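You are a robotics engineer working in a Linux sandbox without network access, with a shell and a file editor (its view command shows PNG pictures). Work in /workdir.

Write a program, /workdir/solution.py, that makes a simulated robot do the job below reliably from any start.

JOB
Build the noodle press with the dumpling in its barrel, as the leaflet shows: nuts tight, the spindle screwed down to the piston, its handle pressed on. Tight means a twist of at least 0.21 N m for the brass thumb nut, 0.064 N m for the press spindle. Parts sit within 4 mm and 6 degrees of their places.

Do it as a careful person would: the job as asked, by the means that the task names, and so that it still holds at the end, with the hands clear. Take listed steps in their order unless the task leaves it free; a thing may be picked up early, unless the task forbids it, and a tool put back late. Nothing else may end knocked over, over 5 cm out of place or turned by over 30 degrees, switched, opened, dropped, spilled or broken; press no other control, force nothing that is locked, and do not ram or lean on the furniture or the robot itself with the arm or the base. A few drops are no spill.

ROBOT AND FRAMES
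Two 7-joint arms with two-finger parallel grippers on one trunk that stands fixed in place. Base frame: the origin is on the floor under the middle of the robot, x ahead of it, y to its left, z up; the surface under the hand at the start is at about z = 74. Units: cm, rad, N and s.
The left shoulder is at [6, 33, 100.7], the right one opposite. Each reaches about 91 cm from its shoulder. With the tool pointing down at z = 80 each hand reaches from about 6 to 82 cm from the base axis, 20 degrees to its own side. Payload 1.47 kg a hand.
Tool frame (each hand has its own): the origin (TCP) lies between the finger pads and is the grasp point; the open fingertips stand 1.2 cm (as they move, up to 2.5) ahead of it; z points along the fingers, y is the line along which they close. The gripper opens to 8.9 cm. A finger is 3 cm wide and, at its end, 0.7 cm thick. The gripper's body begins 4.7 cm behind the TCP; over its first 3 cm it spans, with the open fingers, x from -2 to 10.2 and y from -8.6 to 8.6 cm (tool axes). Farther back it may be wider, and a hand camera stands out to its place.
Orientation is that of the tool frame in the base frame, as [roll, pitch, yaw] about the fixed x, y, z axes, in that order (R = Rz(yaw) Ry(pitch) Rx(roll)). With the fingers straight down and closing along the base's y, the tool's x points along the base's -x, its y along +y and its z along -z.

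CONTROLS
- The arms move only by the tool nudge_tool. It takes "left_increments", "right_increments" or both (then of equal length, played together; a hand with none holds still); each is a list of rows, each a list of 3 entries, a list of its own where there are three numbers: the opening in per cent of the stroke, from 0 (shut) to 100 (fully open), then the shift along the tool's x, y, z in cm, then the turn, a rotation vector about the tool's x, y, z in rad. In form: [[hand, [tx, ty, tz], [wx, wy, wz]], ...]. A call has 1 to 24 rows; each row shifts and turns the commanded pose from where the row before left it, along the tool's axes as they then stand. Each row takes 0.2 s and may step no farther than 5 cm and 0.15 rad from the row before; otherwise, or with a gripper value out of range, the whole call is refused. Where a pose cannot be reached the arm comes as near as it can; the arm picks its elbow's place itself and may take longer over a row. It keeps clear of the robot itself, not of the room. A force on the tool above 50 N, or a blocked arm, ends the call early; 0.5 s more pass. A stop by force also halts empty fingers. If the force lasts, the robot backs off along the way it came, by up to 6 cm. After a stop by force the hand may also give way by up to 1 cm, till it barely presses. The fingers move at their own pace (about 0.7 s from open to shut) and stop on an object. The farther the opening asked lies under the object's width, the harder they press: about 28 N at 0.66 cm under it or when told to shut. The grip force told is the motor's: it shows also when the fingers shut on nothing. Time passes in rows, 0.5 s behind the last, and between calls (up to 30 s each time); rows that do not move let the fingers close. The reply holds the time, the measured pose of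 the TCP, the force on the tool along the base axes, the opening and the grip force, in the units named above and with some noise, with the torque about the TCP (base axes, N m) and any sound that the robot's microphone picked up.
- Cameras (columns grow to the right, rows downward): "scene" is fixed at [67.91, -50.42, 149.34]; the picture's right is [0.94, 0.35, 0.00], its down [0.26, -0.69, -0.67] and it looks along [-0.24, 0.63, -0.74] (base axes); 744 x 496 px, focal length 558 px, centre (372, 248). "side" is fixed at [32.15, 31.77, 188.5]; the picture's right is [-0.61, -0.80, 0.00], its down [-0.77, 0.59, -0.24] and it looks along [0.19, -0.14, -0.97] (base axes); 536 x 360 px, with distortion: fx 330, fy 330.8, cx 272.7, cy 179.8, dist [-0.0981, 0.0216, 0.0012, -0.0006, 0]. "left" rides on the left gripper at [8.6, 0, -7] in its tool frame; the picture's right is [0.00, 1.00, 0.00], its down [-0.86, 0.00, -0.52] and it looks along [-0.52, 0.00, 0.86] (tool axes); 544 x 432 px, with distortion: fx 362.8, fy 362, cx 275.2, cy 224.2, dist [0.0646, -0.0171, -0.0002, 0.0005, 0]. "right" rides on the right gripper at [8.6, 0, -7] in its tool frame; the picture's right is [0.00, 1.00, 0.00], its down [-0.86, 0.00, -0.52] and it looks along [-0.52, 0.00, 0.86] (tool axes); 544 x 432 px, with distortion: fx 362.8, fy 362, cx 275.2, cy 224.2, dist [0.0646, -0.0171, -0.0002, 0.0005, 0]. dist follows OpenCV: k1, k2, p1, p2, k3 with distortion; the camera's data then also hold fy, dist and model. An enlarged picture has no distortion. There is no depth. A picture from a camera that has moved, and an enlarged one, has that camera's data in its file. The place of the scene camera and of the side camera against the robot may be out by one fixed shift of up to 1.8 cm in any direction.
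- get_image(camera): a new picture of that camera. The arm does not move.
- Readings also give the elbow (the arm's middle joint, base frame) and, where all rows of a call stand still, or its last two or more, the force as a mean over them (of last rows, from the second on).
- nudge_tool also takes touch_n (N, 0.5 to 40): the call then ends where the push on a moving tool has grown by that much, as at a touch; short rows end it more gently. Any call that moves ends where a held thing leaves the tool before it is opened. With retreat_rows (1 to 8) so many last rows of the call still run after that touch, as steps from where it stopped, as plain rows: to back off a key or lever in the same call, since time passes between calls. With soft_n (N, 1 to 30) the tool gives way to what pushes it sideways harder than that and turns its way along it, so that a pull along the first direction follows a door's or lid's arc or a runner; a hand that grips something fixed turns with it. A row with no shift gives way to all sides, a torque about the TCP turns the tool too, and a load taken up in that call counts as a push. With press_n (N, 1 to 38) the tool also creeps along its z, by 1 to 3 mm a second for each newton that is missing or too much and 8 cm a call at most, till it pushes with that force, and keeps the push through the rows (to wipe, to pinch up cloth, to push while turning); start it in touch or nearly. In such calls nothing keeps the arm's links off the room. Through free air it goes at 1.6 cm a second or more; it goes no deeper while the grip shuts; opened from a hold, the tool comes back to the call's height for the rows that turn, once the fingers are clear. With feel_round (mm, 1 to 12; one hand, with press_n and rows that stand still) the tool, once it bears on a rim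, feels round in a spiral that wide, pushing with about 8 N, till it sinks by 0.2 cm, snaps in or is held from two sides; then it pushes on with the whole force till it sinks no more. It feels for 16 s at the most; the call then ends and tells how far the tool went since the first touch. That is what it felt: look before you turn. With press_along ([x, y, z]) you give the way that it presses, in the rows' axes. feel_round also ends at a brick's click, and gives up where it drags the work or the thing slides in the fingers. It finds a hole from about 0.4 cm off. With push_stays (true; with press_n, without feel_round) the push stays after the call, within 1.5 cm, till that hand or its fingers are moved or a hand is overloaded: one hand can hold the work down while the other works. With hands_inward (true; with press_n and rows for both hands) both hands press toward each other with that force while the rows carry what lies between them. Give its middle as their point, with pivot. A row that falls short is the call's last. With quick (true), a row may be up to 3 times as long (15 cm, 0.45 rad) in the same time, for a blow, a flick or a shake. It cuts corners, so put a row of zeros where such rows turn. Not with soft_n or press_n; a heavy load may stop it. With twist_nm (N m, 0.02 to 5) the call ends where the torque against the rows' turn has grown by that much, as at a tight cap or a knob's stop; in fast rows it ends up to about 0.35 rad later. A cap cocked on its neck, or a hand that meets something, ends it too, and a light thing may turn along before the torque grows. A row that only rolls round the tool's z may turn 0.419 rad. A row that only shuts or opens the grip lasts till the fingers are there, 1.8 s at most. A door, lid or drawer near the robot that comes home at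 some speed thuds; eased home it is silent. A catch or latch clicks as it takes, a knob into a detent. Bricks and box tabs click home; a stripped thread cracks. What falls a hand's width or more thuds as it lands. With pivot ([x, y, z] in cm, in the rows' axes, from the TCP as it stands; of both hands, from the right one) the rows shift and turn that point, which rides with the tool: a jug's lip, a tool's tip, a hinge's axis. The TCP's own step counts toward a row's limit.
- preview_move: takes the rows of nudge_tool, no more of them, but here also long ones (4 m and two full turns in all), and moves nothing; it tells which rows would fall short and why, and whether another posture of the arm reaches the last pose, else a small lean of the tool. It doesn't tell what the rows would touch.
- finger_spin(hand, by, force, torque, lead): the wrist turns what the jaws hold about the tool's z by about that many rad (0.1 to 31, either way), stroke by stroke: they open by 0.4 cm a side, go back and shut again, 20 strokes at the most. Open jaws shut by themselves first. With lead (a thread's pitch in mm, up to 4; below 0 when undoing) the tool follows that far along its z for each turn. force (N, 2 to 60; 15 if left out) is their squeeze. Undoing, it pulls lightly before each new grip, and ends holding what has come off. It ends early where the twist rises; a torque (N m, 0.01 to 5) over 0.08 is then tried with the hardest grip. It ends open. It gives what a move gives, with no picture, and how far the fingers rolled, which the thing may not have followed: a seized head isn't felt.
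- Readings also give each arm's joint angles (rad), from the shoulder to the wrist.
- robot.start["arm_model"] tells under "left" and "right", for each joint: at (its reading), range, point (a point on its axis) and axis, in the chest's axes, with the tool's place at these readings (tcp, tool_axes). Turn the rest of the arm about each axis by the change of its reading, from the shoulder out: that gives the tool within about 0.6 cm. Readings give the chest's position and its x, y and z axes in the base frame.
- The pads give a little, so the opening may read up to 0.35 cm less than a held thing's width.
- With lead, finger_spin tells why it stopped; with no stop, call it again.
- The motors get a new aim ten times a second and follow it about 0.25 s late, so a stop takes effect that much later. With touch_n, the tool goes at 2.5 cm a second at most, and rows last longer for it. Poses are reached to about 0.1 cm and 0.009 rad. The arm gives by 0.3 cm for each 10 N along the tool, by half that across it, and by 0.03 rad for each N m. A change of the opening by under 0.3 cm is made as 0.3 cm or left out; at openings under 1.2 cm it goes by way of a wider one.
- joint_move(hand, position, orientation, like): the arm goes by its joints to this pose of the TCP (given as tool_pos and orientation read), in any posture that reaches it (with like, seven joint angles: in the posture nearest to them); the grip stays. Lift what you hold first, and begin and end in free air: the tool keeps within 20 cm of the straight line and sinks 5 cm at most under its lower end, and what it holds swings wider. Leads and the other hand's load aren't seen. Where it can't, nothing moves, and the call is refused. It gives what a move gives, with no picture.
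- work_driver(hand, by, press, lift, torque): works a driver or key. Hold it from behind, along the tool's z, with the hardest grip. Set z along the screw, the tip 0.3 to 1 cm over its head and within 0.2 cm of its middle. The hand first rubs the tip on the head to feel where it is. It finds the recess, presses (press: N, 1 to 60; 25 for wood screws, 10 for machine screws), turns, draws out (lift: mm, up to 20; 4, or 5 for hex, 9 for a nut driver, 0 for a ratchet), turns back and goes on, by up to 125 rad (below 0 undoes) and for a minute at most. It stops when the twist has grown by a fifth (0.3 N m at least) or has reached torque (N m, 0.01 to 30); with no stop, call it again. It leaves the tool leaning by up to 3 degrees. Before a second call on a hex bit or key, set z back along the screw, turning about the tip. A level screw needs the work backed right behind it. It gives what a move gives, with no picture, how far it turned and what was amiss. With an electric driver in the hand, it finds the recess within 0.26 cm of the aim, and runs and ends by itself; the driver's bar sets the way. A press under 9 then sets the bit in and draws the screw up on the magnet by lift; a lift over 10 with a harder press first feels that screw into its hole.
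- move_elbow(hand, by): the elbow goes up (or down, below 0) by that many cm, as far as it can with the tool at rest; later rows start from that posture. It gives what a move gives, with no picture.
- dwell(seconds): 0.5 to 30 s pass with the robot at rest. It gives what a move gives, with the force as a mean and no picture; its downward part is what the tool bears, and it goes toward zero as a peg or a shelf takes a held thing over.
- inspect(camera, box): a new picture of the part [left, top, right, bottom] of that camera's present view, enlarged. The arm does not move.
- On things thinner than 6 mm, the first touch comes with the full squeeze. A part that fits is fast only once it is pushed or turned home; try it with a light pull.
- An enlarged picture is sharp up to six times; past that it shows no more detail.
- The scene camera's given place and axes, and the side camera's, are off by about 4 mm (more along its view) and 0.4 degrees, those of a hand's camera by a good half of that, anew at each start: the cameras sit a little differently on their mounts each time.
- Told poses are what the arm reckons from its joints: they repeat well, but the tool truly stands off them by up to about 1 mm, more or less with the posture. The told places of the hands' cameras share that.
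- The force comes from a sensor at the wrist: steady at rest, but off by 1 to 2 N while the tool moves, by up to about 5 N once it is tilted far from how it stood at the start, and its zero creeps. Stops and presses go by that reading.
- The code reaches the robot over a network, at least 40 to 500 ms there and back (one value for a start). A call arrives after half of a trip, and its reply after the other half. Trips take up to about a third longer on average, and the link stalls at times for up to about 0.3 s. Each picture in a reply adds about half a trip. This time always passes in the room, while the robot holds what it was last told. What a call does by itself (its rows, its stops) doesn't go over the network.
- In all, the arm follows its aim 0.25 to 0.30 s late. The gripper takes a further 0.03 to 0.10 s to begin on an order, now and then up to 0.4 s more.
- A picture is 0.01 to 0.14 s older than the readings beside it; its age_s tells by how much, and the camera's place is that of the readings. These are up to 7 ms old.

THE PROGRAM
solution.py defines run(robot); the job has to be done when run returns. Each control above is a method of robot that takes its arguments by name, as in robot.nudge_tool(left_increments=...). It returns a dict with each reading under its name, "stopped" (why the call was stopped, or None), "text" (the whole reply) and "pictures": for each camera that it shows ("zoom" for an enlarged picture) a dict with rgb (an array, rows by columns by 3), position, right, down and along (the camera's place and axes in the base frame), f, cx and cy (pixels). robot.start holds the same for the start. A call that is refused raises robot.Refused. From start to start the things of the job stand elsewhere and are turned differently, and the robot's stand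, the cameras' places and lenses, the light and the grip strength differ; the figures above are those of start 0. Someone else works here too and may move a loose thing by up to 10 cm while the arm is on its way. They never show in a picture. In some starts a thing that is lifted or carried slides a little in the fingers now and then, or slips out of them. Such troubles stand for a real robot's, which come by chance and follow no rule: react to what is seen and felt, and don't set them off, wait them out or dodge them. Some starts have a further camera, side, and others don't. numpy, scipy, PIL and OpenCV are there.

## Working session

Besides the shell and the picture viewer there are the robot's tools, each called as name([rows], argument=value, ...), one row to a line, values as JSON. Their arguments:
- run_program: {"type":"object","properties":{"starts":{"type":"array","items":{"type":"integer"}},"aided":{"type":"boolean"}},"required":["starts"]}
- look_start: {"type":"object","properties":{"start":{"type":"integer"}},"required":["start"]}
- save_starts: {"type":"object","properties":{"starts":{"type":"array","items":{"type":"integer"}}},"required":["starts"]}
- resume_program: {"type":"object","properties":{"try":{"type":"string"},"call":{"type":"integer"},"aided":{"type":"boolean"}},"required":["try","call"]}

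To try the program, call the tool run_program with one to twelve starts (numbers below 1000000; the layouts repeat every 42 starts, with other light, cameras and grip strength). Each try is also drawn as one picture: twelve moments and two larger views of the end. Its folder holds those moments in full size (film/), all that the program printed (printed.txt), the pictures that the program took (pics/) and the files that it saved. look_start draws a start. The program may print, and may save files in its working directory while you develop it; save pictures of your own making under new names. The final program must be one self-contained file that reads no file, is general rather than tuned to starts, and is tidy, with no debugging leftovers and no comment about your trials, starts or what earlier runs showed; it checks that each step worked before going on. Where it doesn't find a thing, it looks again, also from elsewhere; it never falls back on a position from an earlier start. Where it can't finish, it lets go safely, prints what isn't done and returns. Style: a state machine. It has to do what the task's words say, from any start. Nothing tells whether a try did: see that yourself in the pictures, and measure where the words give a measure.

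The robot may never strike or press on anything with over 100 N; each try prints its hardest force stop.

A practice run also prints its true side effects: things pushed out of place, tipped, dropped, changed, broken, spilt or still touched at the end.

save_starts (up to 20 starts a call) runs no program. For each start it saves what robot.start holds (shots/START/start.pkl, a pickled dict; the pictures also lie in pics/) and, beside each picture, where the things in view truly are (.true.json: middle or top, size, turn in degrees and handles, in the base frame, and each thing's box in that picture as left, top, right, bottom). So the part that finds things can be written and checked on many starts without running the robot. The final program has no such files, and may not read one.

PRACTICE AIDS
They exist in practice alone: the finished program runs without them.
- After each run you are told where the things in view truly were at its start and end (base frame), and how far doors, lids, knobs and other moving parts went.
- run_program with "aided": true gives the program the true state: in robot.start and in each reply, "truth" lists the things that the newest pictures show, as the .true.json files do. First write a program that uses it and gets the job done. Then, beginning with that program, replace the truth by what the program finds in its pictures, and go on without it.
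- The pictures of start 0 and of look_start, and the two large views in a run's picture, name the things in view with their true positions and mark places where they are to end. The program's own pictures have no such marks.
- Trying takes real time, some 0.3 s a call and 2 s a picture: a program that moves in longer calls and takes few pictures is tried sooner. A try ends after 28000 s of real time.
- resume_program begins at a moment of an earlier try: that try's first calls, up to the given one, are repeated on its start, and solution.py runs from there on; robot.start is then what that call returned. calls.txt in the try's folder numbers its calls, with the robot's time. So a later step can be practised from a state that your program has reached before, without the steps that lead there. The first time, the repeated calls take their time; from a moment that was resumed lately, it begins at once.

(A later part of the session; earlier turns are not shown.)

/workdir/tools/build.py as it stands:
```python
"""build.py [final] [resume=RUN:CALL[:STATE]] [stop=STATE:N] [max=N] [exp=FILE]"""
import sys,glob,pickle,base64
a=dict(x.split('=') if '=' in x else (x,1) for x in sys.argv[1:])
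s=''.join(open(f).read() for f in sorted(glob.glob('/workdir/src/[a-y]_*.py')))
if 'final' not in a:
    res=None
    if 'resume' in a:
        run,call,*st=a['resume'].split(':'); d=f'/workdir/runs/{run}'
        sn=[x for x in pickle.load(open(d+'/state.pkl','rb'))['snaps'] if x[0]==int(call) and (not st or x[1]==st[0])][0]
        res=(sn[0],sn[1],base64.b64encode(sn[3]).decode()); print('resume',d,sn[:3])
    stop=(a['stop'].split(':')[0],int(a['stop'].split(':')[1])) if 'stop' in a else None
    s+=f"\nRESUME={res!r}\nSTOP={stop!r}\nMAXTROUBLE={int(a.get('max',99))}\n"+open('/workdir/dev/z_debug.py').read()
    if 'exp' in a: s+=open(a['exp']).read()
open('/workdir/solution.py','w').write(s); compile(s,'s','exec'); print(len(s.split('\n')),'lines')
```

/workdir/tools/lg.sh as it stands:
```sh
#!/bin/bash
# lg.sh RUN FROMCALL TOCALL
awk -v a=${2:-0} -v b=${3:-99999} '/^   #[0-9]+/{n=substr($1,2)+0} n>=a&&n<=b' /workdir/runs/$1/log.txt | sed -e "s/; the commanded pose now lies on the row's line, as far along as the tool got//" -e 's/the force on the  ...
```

run_program(starts=[141,121,134,136], aided=true)

```text
start 141: the program ran to its end; ended at 794 s after 299 calls; force stops 0; side effects: none; picture: runs/061_start141/film.png
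truly, at the start (base frame, cm): cast iron press foot middle [61.2, 15.1, 75.6], turned -89.0 degrees; catch dish middle [50.6, 36.9, 75.2], turned -90.0 degrees; three-cornered plate middle [51.8, 57.4, 74.8], turned -90.0 degrees; three-armed yoke middle [67.3, 57.5, 75.4], turned -90.0 degrees; press leg middle [72.2, -3.5, 84.4], turned -90.0 degrees; brass sleeve middle [62.7, -3.5, 79.1], turned -90.0 degrees; press leg middle [72.2, -11.0, 84.4], turned -90.0 degrees; brass sleeve middle [62.7, -11.0, 79.1], turned -90.0 degrees; press leg middle [72.2, -18.5, 84.4], turned -90.0 degrees; brass sleeve middle [62.7, -18.5, 79.1], turned -90.0 degrees; holed die cup middle [61.6, 36.0, 75.6], turned -90.0 degrees; press barrel middle [62.7, -28.0, 77.5], turned -90.0 degrees; rice dumpling middle [48.7, -28.0, 76.1], turned -90.0 degrees; press piston middle [54.2, -18.5, 77.0], turned -90.0 degrees; brass thumb nut middle [47.2, -3.5, 75.1], turned -90.0 degrees; brass thumb nut middle [47.2, -11.0, 75.1], turned -90.0 degrees
truly, at the end (base frame, cm): cast iron press foot middle [61.2, 15.1, 75.6], turned -89.0 degrees; catch dish middle [61.2, 15.3, 76.2], turned -73.0 degrees; three-cornered plate middle [51.8, 57.4, 74.8], turned -90.0 degrees; three-armed yoke middle [67.3, 57.5, 75.4], turned -90.0 degrees; press leg middle [68.4, 15.1, 85.4], turned -90.0 degrees; brass sleeve middle [62.7, -3.5, 79.1], turned -90.0 degrees; press leg middle [57.5, 21.3, 85.4], turned 30.0 degrees; brass sleeve middle [62.7, -11.0, 79.1], turned -90.0 degrees; press leg middle [57.6, 8.8, 85.4], turned 60.0 degrees; brass sleeve middle [62.7, -18.5, 79.1], turned -90.0 degrees; holed die cup middle [61.6, 36.0, 75.6], turned -90.0 degrees; press barrel middle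 [62.7, -28.0, 77.5], turned -90.0 degrees; rice dumpling middle [48.7, -28.0, 76.1], turned -90.0 degrees; press piston middle [54.2, -18.5, 77.0], turned -90.0 degrees; brass thumb nut middle [47.2, -3.5, 75.1], turned -90.0 degrees; brass thumb nut middle [47.2, -11.0, 75.1], turned -90.0 degrees
yaw error -0.3 call 58
  (call 109, SEAT)
leg: it does not go in
  long seat leg (call 124)
yaw error 0.5 call 141
  (call 192, SEAT)
leg: it does not go in
  long seat leg (call 210)
yaw error 0.72 call 226
  (call 277, SEAT)
leg: it does not go in
  long seat leg (call 294)
The noodle press is built.
clock 793.8 calls 299 left to do 14

start 121: the program ran to its end; ended at 829 s after 290 calls; force stops 0; side effects: none; picture: runs/061_start121/film.png
truly, at the start (base frame, cm): cast iron press foot middle [56.2, 30.0, 75.6], turned -90.0 degrees; catch dish middle [45.7, 50.0, 75.2], turned -90.0 degrees; three-cornered plate middle [47.0, 70.5, 74.8], turned -90.0 degrees; three-armed yoke middle [62.5, 70.5, 75.4], turned -90.0 degrees; press leg middle [66.8, 11.9, 84.4], turned -90.0 degrees; brass sleeve middle [57.3, 11.8, 79.1], turned -90.0 degrees; press leg middle [66.9, 4.4, 84.4], turned -90.0 degrees; brass sleeve middle [57.4, 4.3, 79.1], turned -90.0 degrees; press leg middle [66.9, -3.1, 84.4], turned -90.0 degrees; brass sleeve middle [57.4, -3.2, 79.1], turned -90.0 degrees; holed die cup middle [56.7, 49.0, 75.6], turned -90.0 degrees; press barrel middle [57.5, -12.7, 77.5], turned -90.0 degrees; rice dumpling middle [43.5, -12.8, 76.1], turned -90.0 degrees; press piston middle [48.9, -3.2, 77.0], turned -90.0 degrees; brass thumb nut middle [41.8, 11.7, 75.1], turned -90.0 degrees; brass thumb nut middle [41.9, 4.2,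 75.1], turned -90.0 degrees
truly, at the end (base frame, cm): cast iron press foot middle [56.2, 30.0, 75.6], turned -90.0 degrees; catch dish middle [56.2, 29.8, 76.2], turned -77.0 degrees; three-cornered plate middle [47.0, 70.5, 74.8], turned -90.0 degrees; three-armed yoke middle [62.5, 70.5, 75.4], turned -90.0 degrees; press leg middle [63.4, 30.0, 85.4], turned -1.0 degrees; brass sleeve middle [57.3, 11.8, 79.1], turned -90.0 degrees; press leg middle [52.6, 36.2, 85.4], turned -61.0 degrees; brass sleeve middle [57.4, 4.3, 79.1], turned -90.0 degrees; press leg middle [52.6, 23.8, 85.4], turned -30.0 degrees; brass sleeve middle [57.4, -3.2, 79.1], turned -90.0 degrees; holed die cup middle [56.7, 49.0, 75.6], turned -90.0 degrees; press barrel middle [57.5, -12.7, 77.5], turned -90.0 degrees; rice dumpling middle [43.5, -12.8, 76.1], turned -90.0 degrees; press piston middle [48.9, -3.2, 77.0], turned -90.0 degrees; brass thumb nut middle [41.8, 11.7, 75.1], turned -90.0 degrees; brass thumb nut middle [41.9, 4.2, 75.1], turned -90.0 degrees
yaw error -0.3 call 58
  (call 109, SEAT)
leg: it does not go in
yaw error -0.5 call 139
  (call 190, SEAT)
leg: it does not go in
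yaw error -0.72 call 220
  (call 271, SEAT)
leg: it does not go in
The noodle press is built.
clock 828.6 calls 290 left to do 14

start 134: the program ran to its end; ended at 821 s after 278 calls; force stops 0; side effects: none; picture: runs/061_start134/film.png
truly, at the start (base frame, cm): cast iron press foot middle [56.2, 15.0, 75.6], turned -90.0 degrees; catch dish middle [44.2, 37.3, 75.2], turned -89.0 degrees; three-cornered plate middle [45.2, 57.8, 74.8], turned -89.0 degrees; three-armed yoke middle [60.7, 58.0, 75.4], turned -89.0 degrees; press leg middle [67.2, -3.5, 84.4], turned -90.0 degrees; brass sleeve middle [57.7, -3.5, 79.1], turned -90.0 degrees; press leg middle [67.2, -11.0, 84.4], turned -90.0 degrees; brass sleeve middle [57.7, -11.0, 79.1], turned -90.0 degrees; press leg middle [67.2, -18.5, 84.4], turned -90.0 degrees; brass sleeve middle [57.7, -18.5, 79.1], turned -90.0 degrees; holed die cup middle [55.2, 36.5, 75.6], turned -89.0 degrees; press barrel middle [57.7, -28.0, 77.5], turned -90.0 degrees; rice dumpling middle [43.7, -28.0, 76.1], turned -90.0 degrees; press piston middle [49.2, -18.5, 77.0], turned -90.0 degrees; brass thumb nut middle [42.2, -3.5, 75.1], turned -90.0 degrees; brass thumb nut middle [42.2, -11.0, 75.1], turned -90.0 degrees
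truly, at the end (base frame, cm): cast iron press foot middle [56.2, 15.0, 75.6], turned -90.0 degrees; catch dish middle [56.3, 15.1, 76.2], turned -74.0 degrees; three-cornered plate middle [45.2, 57.8, 74.8], turned -89.0 degrees; three-armed yoke middle [60.7, 58.0, 75.4], turned -89.0 degrees; press leg middle [63.4, 15.0, 85.4], turned -91.0 degrees; brass sleeve middle [57.7, -3.5, 79.1], turned -90.0 degrees; press leg middle [52.6, 21.3, 85.4], turned 29.0 degrees; brass sleeve middle [57.7, -11.0, 79.1], turned -90.0 degrees; press leg middle [52.6, 8.8, 85.4], turned -30.0 degrees; brass sleeve middle [57.7, -18.5, 79.1], turned -90.0 degrees; holed die cup middle [55.2, 36.5, 75.6], turned -89.0 degrees; press barrel middle [57.7, -28.0, 77.5], turned -90.0 degrees; rice dumpling middle [43.7, -28.0, 76.1], turned -90.0 degrees; press piston middle [49.2, -18.5, 77.0], turned -90.0 degrees; brass thumb nut middle [42.2, -3.5, 75.1], turned -90.0 degrees; brass thumb nut middle [42.2, -11.0, 75.1], turned -90.0 degrees
yaw error -0.3 call 59
  long seat leg (call 97)
yaw error 0.5 call 114
  (call 165, SEAT)
leg: it does not go in
  long seat leg (call 185)
yaw error -0.72 call 201
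  (call 252, SEAT)
leg: it does not go in
  long seat leg (call 273)
The noodle press is built.
clock 820.6 calls 278 left to do 14

start 136: the program ran to its end; ended at 968 s after 354 calls; force stops 0; side effects: none; picture: runs/061_start136/film.png
truly, at the start (base frame, cm): cast iron press foot middle [50.3, 25.0, 75.6], turned -93.0 degrees; catch dish middle [41.3, 46.2, 75.2], turned -89.0 degrees; three-cornered plate middle [42.2, 66.7, 74.8], turned -89.0 degrees; three-armed yoke middle [57.7, 67.0, 75.4], turned -89.0 degrees; press leg middle [62.2, 6.5, 84.4], turned -90.0 degrees; brass sleeve middle [52.7, 6.5, 79.1], turned -90.0 degrees; press leg middle [62.2, -1.0, 84.4], turned -90.0 degrees; brass sleeve middle [52.7, -1.0, 79.1], turned -90.0 degrees; press leg middle [62.2, -8.5, 84.4], turned -90.0 degrees; brass sleeve middle [52.7, -8.5, 79.1], turned -90.0 degrees; holed die cup middle [52.3, 45.4, 75.6], turned -89.0 degrees; press barrel middle [52.7, -18.0, 77.5], turned -90.0 degrees; rice dumpling middle [38.7, -18.0, 76.1], turned -90.0 degrees; press piston middle [44.2, -8.5, 77.0], turned -90.0 degrees; brass thumb nut middle [37.2, 6.5, 75.1], turned -90.0 degrees; brass thumb nut middle [37.2, -1.0, 75.1], turned -90.0 degrees
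truly, at the end (base frame, cm): cast iron press foot middle [50.3, 25.0, 75.6], turned -93.0 degrees; catch dish middle [50.3, 25.0, 76.2], turned -75.0 degrees; three-cornered plate middle [42.2, 66.7, 74.8], turned -89.0 degrees; three-armed yoke middle [57.7, 67.0, 75.4], turned -89.0 degrees; press leg middle [57.5, 24.6, 85.4], turned -4.0 degrees; brass sleeve middle [52.7, 6.5, 79.1], turned -90.0 degrees; press leg middle [47.0, 31.5, 85.4], turned -64.0 degrees; brass sleeve middle [52.7, -1.0, 79.1], turned -90.0 degrees; press leg middle [46.3, 19.0, 85.4], turned 55.0 degrees; brass sleeve middle [52.7, -8.5, 79.1], turned -90.0 degrees; holed die cup middle [52.3, 45.4, 75.6], turned -89.0 degrees; press barrel middle [52.7, -18.0, 77.5], turned -90.0 degrees; rice dumpling middle [38.7, -18.0, 76.1], turned -90.0 degrees; press piston middle [44.2, -8.5, 77.0], turned -90.0 degrees; brass thumb nut middle [37.2, 6.5, 75.1], turned -90.0 degrees; brass thumb nut middle [37.2, -1.0, 75.1], turned -90.0 degrees
yaw error 0.3 call 59
  (call 110, SEAT)
leg: it does not go in
  (call 167, SEAT)
leg: it does not go in
yaw error -0.5 call 198
  (call 249, SEAT)
leg: it does not go in
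yaw error 0.72 call 280
  (call 331, SEAT)
leg: it does not go in
  long seat leg (call 348)
The noodle press is built.
clock 968.0 calls 354 left to do 14
```

```bash
cd /workdir && cat runs/057_start139/printed.txt | head -30; cat runs/057_start133/printed.txt | head -30; python3 tools/build.py resume=057_start139:84:CHECK stop=CHOOSE:13 max=5
```

```text
  (call 91, CHECK)
leg: it is not in its place
  (call 119, FIND_PRESS)
leg: the press has been moved
  (call 181, SEAT)
leg: it does not go in
  long seat leg (call 218)
  (call 226, CHECK)
leg: it is not in its place
  (call 261, SEARCH)
leg: it is nowhere to be seen
  (call 299, SEARCH)
leg: it is nowhere to be seen
  (call 338, SEARCH)
leg: it is nowhere to be seen
  (call 371, SEARCH)
leg: it is nowhere to be seen
Not done: leg, leg, plate, cup, barrel, dumpling, piston, sleeve, sleeve, sleeve, yoke, nut, nut, nut, spindle, handle
clock 959.6 calls 372 left to do 16
  (call 93, CHECK)
leg: it is not in its place
  (call 136, SEARCH)
leg: it is nowhere to be seen
  (call 182, SEARCH)
leg: it is nowhere to be seen
  (call 221, SEARCH)
leg: it is nowhere to be seen
  (call 259, SEARCH)
leg: it is nowhere to be seen
  (call 320, SEARCH)
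leg: it is nowhere to be seen
  (call 364, SEARCH)
leg: it is nowhere to be seen
  (call 402, SEARCH)
leg: it is nowhere to be seen
Not done: leg, leg, plate, cup, barrel, dumpling, piston, sleeve, sleeve, sleeve, yoke, nut, nut, nut, spindle, handle
clock 873.5 calls 403 left to do 16
resume /workdir/runs/057_start139 (84, 'CHECK', 'leg')
1974 lines
```

resume_program(try="057_start139", call=84)

```text
start 139: the program ran to its end; ended at 344 s after 56 calls; force stops 0; side effects: none; picture: runs/062_start139/film.png
truly, at the start (base frame, cm): cast iron press foot middle [55.5, 24.9, 75.6], turned -87.0 degrees; catch dish middle [44.7, 46.6, 75.2], turned -92.0 degrees; three-cornered plate middle [46.9, 67.0, 74.8], turned -92.0 degrees; three-armed yoke middle [62.4, 66.4, 75.4], turned -92.0 degrees; press leg middle [67.2, 6.5, 84.4], turned -90.0 degrees; brass sleeve middle [57.7, 6.5, 79.1], turned -90.0 degrees; press leg middle [67.2, -1.0, 84.4], turned -90.0 degrees; brass sleeve middle [57.7, -1.0, 79.1], turned -90.0 degrees; press leg middle [67.2, -8.5, 84.4], turned -90.0 degrees; brass sleeve middle [57.7, -8.5, 79.1], turned -90.0 degrees; holed die cup middle [55.7, 45.1, 75.6], turned -92.0 degrees; press barrel middle [57.7, -18.0, 77.5], turned -90.0 degrees; rice dumpling middle [43.7, -18.0, 76.1], turned -90.0 degrees; press piston middle [49.2, -8.5, 77.0], turned -90.0 degrees; brass thumb nut middle [42.2, 6.5, 75.1], turned -90.0 degrees; brass thumb nut middle [42.2, -1.0, 75.1], turned -90.0 degrees
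truly, at the end (base frame, cm): cast iron press foot middle [53.7, 28.9, 75.6], turned -71.0 degrees; catch dish middle [53.5, 28.9, 76.2], turned -36.0 degrees; three-cornered plate middle [55.5, 29.4, 83.6], turned -72.0 degrees; three-armed yoke middle [62.4, 66.6, 75.4], turned -92.0 degrees; press leg middle [60.6, 31.2, 85.4], turned -71.0 degrees; brass sleeve middle [57.7, 6.5, 79.1], turned -90.0 degrees; press leg middle [48.3, 33.7, 85.4], turned 49.0 degrees; brass sleeve middle [57.7, -1.0, 79.1], turned -90.0 degrees; press leg middle [52.3, 21.9, 85.4], turned -103.0 degrees; brass sleeve middle [57.7, -8.5, 79.1], turned -90.0 degrees; holed die cup middle [55.7, 45.4, 75.6], turned -92.0 degrees; press barrel middle [57.7, -18.0, 77.5], turned -90.0 degrees; rice dumpling middle [43.7, -18.0, 76.1], turned -90.0 degrees; press piston middle [49.2, -8.5, 77.0], turned -90.0 degrees; brass thumb nut middle [42.2, 6.5, 75.1], turned -90.0 degrees; brass thumb nut middle [42.2, -1.0, 75.1], turned -90.0 degrees
  (call 93, FIND_PRESS)
leg: the press has been moved
The noodle press is built.
clock 343.3 calls 140 left to do 13
```

```bash
cd /workdir && bash tools/lg.sh 057_start133 78 100 | cut -c1-200; ls runs/057_start133; python3 tools/build.py resume=057_start133:86:CHECK stop=CHOOSE:13 max=3
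```

```text
 #78 [166.1] L nudge 12 p[47.67 26.36 99.22] f[0.2 -0.4 -2.2] t[0.03 0.02 0.] w0.77 g27.7 q[-0.14 2.36 -0.78] 
 track leg d[0.05 -0.1 -0.01] r[-0.4 -0.37 -0.] -> [47.93 26.12 82.69] yaw 29.6 like 0.62
 track foot+ d[0.05 0.01 -0.] r[0. 0. 0.33] -> [51.36 19.93 74.] yaw -0.1 like 0.75
 #80 [170.0] L nudge 14 {touch_n: 7} p[47.56 26.43 94.58] f[0.1 -0.3 -1.4] t[0.05 0.01 0.01] w0.77 g28.0 q[-0.15 2.46 -0.81] 
 track leg d[-0. 0.07 -0.03] r[-0.14 -0.22 0.] -> [47.77 26.19 78.02] yaw 29.8 like 0.63
 track foot+ d[0.02 0.02 -0.] r[0. 0. 0.02] -> [51.37 19.96 74.] yaw -0.1 like 0.76
SEAT leg call 81 t 170 
 #82 [171.8] L nudge 3 {touch_n: 7} p[47.64 26.42 94.33] f[0. 0.3 -1.8] t[-0.04 -0.01 0.] w0.77 g28.0 q[-0.15 2.46 -0.82] 
 #83 [175.6] L nudge 16 {touch_n: 5} p[47.5 26.45 92.75] f[0.3 -0.1 -1.4] t[0.01 0.03 0.01] w0.77 g27.5 q[-0.15 2.49 -0.83] 
 #84 [178.7] L nudge 15 {touch_n: 4} p[47.53 26.4 92.02] f[-0.2 -0.3 0.2] t[0.03 0.02 0.02] w0.77 g27.8 q[-0.15 2.5 -0.84] stopped in row 13 : TOUCH
 #85 [180.5] L nudge 6 p[47.55 26.48 92.03] f[-0.2 -1. 3.6] t[-0.09 -0.04 0.03] w0.77 g27.9 q[-0.14 2.5 -0.79] 
 gap -0.02
RELEASE leg call 85 t 180 
 #86 [183.5] L nudge 6 p[45.86 28.06 100.21] f[0.1 0. -0.3] t[-0.01 0.01 0.01] w5.5 g0.0 q[-0.14 2.4 -0.74] 
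CHECK leg call 86 t 184 
 #88 [185.3] L nudge 5 p[48.23 27.31 109.63] f[0.3 -0.2 -0.3] t[0. 0.01 0.01] w5.5 g0.0 q[-0.28 2.25 -0.99] 
 track foot+ d[-1.28 0.81 -0.] r[0. 0. 1.59] -> [50.09 20.77 74.] yaw 1.5 like 0.40
 jump foot [-1.28 0.81 -0.] in CHECK (call 89)
 track leg d[0. 0. 0.] r[0. 0. 0.] -> [46.33 26.91 75.5] yaw 121.5 like 0.00
 #90 [190.5] L nudge 18 p[54.58 34.19 110.96] f[-0.2 0.1 0.3] t[0. -0.02 0.] w5.5 g0.0 q[0.02 1.59 0.7] 
 #92 [194.3] L nudge 15 p[52.02 17.46 110.99] f[0.1 0.1 0.1] t[-0.01 0.02 0.01] w5.5 g0.0 q[0.2 1.59 -0.7] 
 track leg d[0.67 0.05 1.37] r[-16.53 4.37 0.35] -> [47. 26.96 76.87] yaw 121.8 like 0.35
 jump leg [0.67 0.05 1.37] in CHECK (call 93)
TROUBLE it is not in its place
RECOVER leg call 93 t 194 
SEARCH leg call 93 t 194 
 #94 [195.9] L nudge 1 p[52.02 17.49 110.99] f[0.1 0.1 0.3] t[-0.01 0.03 0.] w8.9 g0.0 q[0.2 1.59 -0.7] 
 #95 [200.3] L nudge 19 p[50.05 33.78 105.16] f[0. 0. 0.2] t[0. 0. 0.01] w8.9 g0.1 q[0.16 2.04 1.15] 
 #97 [205.0] L nudge 20 p[47.86 19.21 105.19] f[0.2 -0.3 0.] t[0.06 0.03 0.] w8.9 g0.1 q[-0.04 2.02 -1.17] 
 #99 [208.6] L nudge 14 p[43.21 27.4 104.04] f[0.4 -0.3 0.] t[0. 0.04 0.04] w8.9 g0.1 q[0.17 2.66 -0.15] 
 track leg d[0.07 -0.29 1.21] r[-0.27 2.08 0.03] -> [47.34 29.13 76.61] yaw 0.0 like 0.36
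 jump leg [0.07 -0.29 1.21] in SEARCH (call 100)
 track leg d[-0. -0.01 0.01] r[-0.06 0.01 -0.] -> [47.34 29.12 76.63] yaw 0.0 like 0.38
 track leg d[0. 0. 0.] r[0. 0. 0.] -> [59.24 43. 74.4] yaw 0.0 like 0.00
 track leg d[-0.09 0.38 1.32] r[-8.22 5.77 -0.11] -> [46.85 28.05 76.72] yaw -0.1 like 0.63
 jump leg [-0.09 0.38 1.32] in SEARCH (call 100)
 track leg d[-0. 0. 0.] r[0.02 0.01 0.] -> [46.85 28.05 76.72] yaw -0.1 like 0.65
 track leg d[0. 0. 0.] r[0. 0. 0.] -> [61.98 41.65 74.4] yaw 0.0 like 0.00
 track leg d[0.25 0.1 1.] r[-8.7 17.99 -0.13] -> [60.44 40.99 75.4] yaw -0.1 like 0.33
 jump leg [0.25 0.1 1.] in SEARCH (call 100)
 track leg d[0.01 0.01 -0.03] r[0.26 0.05 -0.] -> [60.45 41. 75.37] yaw -0.1 like 0.34
 track leg d[0.37 -0.38 0.87] r[-18.13 6.36 0.32] -> [46.7 26.53 76.37] yaw 121.8 like 0.30
 jump leg [0.37 -0.38 0.87] in SEARCH (call 100)
calls.txt
film
film.png
log.txt
pics
printed.txt
solution.py
state.pkl
resume /workdir/runs/057_start133 (86, 'CHECK', 'leg')
1974 lines
```

View /workdir/runs/057_start133/film.png

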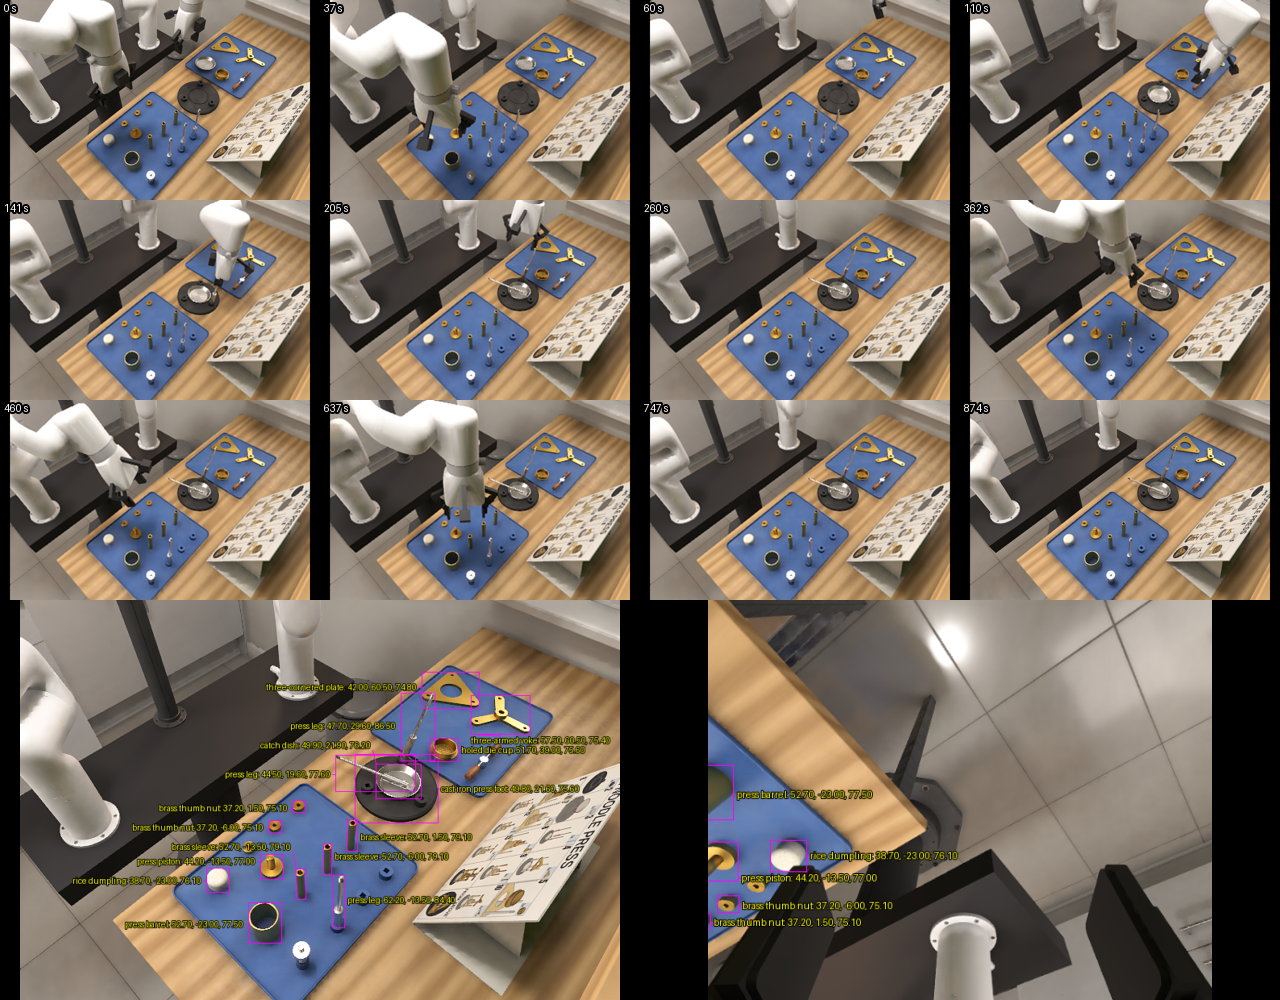

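```bash
cd /workdir && ls -la dev tools; ls runs | cut -d_ -f1 | uniq -c | tail -25; sed -n 1,60p dev/x10.py
```

```text
dev:
total 148
drwxr-xr-x  2 agent agent 4096 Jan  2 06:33 .
drwxr-xr-x 10 agent agent 4096 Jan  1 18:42 ..
-rw-r--r--  1 agent agent 1974 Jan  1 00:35 base0.py
-rw-r--r--  1 agent agent 5298 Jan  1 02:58 base1.py
-rw-r--r--  1 agent agent 1301 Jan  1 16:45 steady.py
-rw-r--r--  1 agent agent 1045 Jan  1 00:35 t1.py
-rw-r--r--  1 agent agent 1584 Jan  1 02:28 t10.py
-rw-r--r--  1 agent agent  422 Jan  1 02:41 t11.py
-rw-r--r--  1 agent agent 1248 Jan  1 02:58 t12.py
-rw-r--r--  1 agent agent 1103 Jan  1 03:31 t13.py
-rw-r--r--  1 agent agent  933 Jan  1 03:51 t14.py
-rw-r--r--  1 agent agent  588 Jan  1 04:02 t15.py
-rw-r--r--  1 agent agent 1079 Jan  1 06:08 t16.py
-rw-r--r--  1 agent agent 1976 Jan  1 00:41 t2.py
-rw-r--r--  1 agent agent  530 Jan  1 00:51 t3.py
-rw-r--r--  1 agent agent 1569 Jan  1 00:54 t4.py
-rw-r--r--  1 agent agent  824 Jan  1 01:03 t5.py
-rw-r--r--  1 agent agent  602 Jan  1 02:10 t6.py
-rw-r--r--  1 agent agent 1335 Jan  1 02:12 t7.py
-rw-r--r--  1 agent agent  613 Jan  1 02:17 t8.py
-rw-r--r--  1 agent agent 1926 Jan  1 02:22 t9.py
-rw-r--r--  1 agent agent 2380 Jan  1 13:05 x1.py
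-rw-r--r--  1 agent agent 3035 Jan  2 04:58 x10.py
-rw-r--r--  1 agent agent 1789 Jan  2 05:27 x11.py
-rw-r--r--  1 agent agent  451 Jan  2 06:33 x12.py
-rw-r--r--  1 agent agent 2632 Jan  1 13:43 x2.py
-rw-r--r--  1 agent agent  306 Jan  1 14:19 x3.py
-rw-r--r--  1 agent agent  171 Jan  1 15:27 x4.py
-rw-r--r--  1 agent agent 4500 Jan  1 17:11 x6.py
-rw-r--r--  1 agent agent 1221 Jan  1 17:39 x7.py
-rw-r--r--  1 agent agent 2966 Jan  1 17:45 x8.py
-rw-r--r--  1 agent agent  603 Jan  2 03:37 x9.py
-rw-r--r--  1 agent agent 2399 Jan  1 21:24 x_drop.py
-rw-r--r--  1 agent agent 5968 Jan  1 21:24 z_debug.py

tools:
total 96
drwxr-xr-x  2 agent agent 4096 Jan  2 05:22 .
drwxr-xr-x 10 agent agent 4096 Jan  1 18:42 ..
-rw-r--r--  1 agent agent  943 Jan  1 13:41 build.py
-rw-r--r--  1 agent agent 1353 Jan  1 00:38 cam.py
-rw-r--r--  1 agent agent 1468 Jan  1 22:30 close_eval.py
-rw-r--r--  1 agent agent 1133 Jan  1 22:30 close_sets.py
-rw-r--r--  1 agent agent 2992 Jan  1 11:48 dry.py
-rw-r--r--  1 agent agent  720 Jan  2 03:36 dump.py
-rw-r--r--  1 agent agent  362 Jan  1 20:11 ed.py
-rw-r--r--  1 agent agent  793 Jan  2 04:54 ex45.py
-rw-r--r--  1 agent agent 1804 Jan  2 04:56 ex46.py
-rw-r--r--  1 agent agent  920 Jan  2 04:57 ex47.py
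-rw-r--r--  1 agent agent 1547 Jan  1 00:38 kin.py
-rw-r--r--  1 agent agent  936 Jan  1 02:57 lay.py
-rw-r--r--  1 agent agent 1455 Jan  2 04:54 legs.py
-rwxr-xr-x  1 agent agent  465 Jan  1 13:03 lg.sh
-rwxr-xr-x  1 agent agent  236 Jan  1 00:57 log.sh
-rw-r--r--  1 agent agent  703 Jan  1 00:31 mont.py
-rw-r--r--  1 agent agent 3332 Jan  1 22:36 plan42.py
-rw-r--r--  1 agent agent 1977 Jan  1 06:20 rings.py
-rw-r--r--  1 agent agent  524 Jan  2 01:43 seats.py
-rw-r--r--  1 agent agent 1243 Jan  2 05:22 sock.py
-rw-r--r--  1 agent agent 4937 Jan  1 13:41 vis.py
      1 038
      1 039
      1 040
     12 041
      6 042
      5 043
      2 044
     10 045
      1 046
     12 047
      1 048
      1 049
      1 050
     10 051
     12 052
     12 053
      1 054
     12 055
      1 056
     12 057
     12 058
      4 059
      4 060
      4 061
      1 062

def experiment(job):
    import json
    arm, step, link = job.arm, job.step, job.link
    rng = np.random.default_rng(int(link.reply['clock'] * 1000))
    out = open('exp.txt', 'w')
    def truth():
        T = link.reply.get('truth', [])
        f = [t for t in T if t['name'].endswith('foot')]
        if not f: return None
        f = f[0]; near = [t for t in T if t['name'].split()[-1] in ('dish', 'leg')]
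        near.sort(key=lambda t: t['name'])
        return [round(link.reply['clock'], 1)] + [[*t['centre'], t['yaw'], t['tilt']] for t in [f] + near] + [arm.reading('ft_force') + arm.reading('ft_torque') + [arm.width, link.reply['stopped']]]
    def fpose(T): return upright([*T[1][:2], 74], rad(T[1][3]))
    def moved(a, b): return a and b and (np.abs(np.array(a[1][:2]) - b[1][:2]).max() > 0.15 or abs(a[1][3] - b[1][3]) > 1)
    link.call('get_image', camera='scene'); T0 = truth()
    F0, seat0 = fpose(T0), arm.pose
    tip0 = tip = arm.load.pose.p.copy(); arm.load = None
    try:
      for k in range(75):
        v = k % 2; rec = dict(k=k, v=v, lean=job.plan.take.lean)
        if k:
            T = truth()
            if not T or len(T) < 7: link.call('get_image', camera='scene'); T = truth()
            if len(T) < 7 or max(t[4] for t in T[3:6]) > 3 or T[1][4] > 0: print('bad', T); break
            M = fpose(T) @ F0.inverse(); seat = M @ seat0; tip = M(tip0); near = seat @ Pose(-step.back * UP)
            arm.follow([*arm.between(arm.pose, near), *arm.between(near, seat, 2.5), seat, seat])
            arm.grip(0)
            if arm.width < 0.5: print('empty'); break
            seat = arm.pose
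            d = np.r_[rng.normal(0, 0.04, 2), 0]; r = rng.normal(0, [0.005, 0.005, 0.02]); rec['d'], rec['r'] = d.round(2).tolist(), (r * 57.3).round(1).tolist()
            goal = Pose(tip + d, rot(r)) @ Pose(-tip) @ seat
            arm.follow([seat + 0.9 * UP, goal + 0.9 * UP, goal + 0.3 * UP]); rec['stop'] = arm.creep(-1.4 * UP, 10, 0.12)
        S, tags = [truth()], 's'
        for again in range(3):
            arm.grip(1.25); S.append(truth()); tags += 'c'
            if v and moved(S[-2], S[-1]):
                arm.grip(0); S.append(truth()); tags += 'G'
                for _ in range(5):
                    link.call('dwell', seconds=0.5); S.append(truth()); tags += 'g'
                    if not moved(S[-2], S[-1]): break
            else: break
        for _ in range(6):
            link.call('dwell', seconds=0.5); S.append(truth()); tags += 'd'
            if not moved(S[-2], S[-1]): break
        arm.asked = 5.5
        arm.follow([arm.pose, arm.pose, *arm.between(arm.pose, arm.pose @ Pose(-step.back * UP), 2.5)]); S.append(truth()); tags += 'o'
        for _ in range(12):
            if not moved(S[-2], S[-1]): break
            link.call('dwell', seconds=0.5); S.append(truth()); tags += 'w'
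        rec['S'], rec['tags'] = S, tags
        print(json.dumps(rec), file=out, flush=True)
    except Trouble as e: print(e)
    print('cycles', k, 'clock', link.reply['clock'])
```

```bash
cd /workdir && python3 tools/build.py && rm -rf /tmp/src_063 && cp -r src /tmp/src_063
```

```text
1974 lines
```

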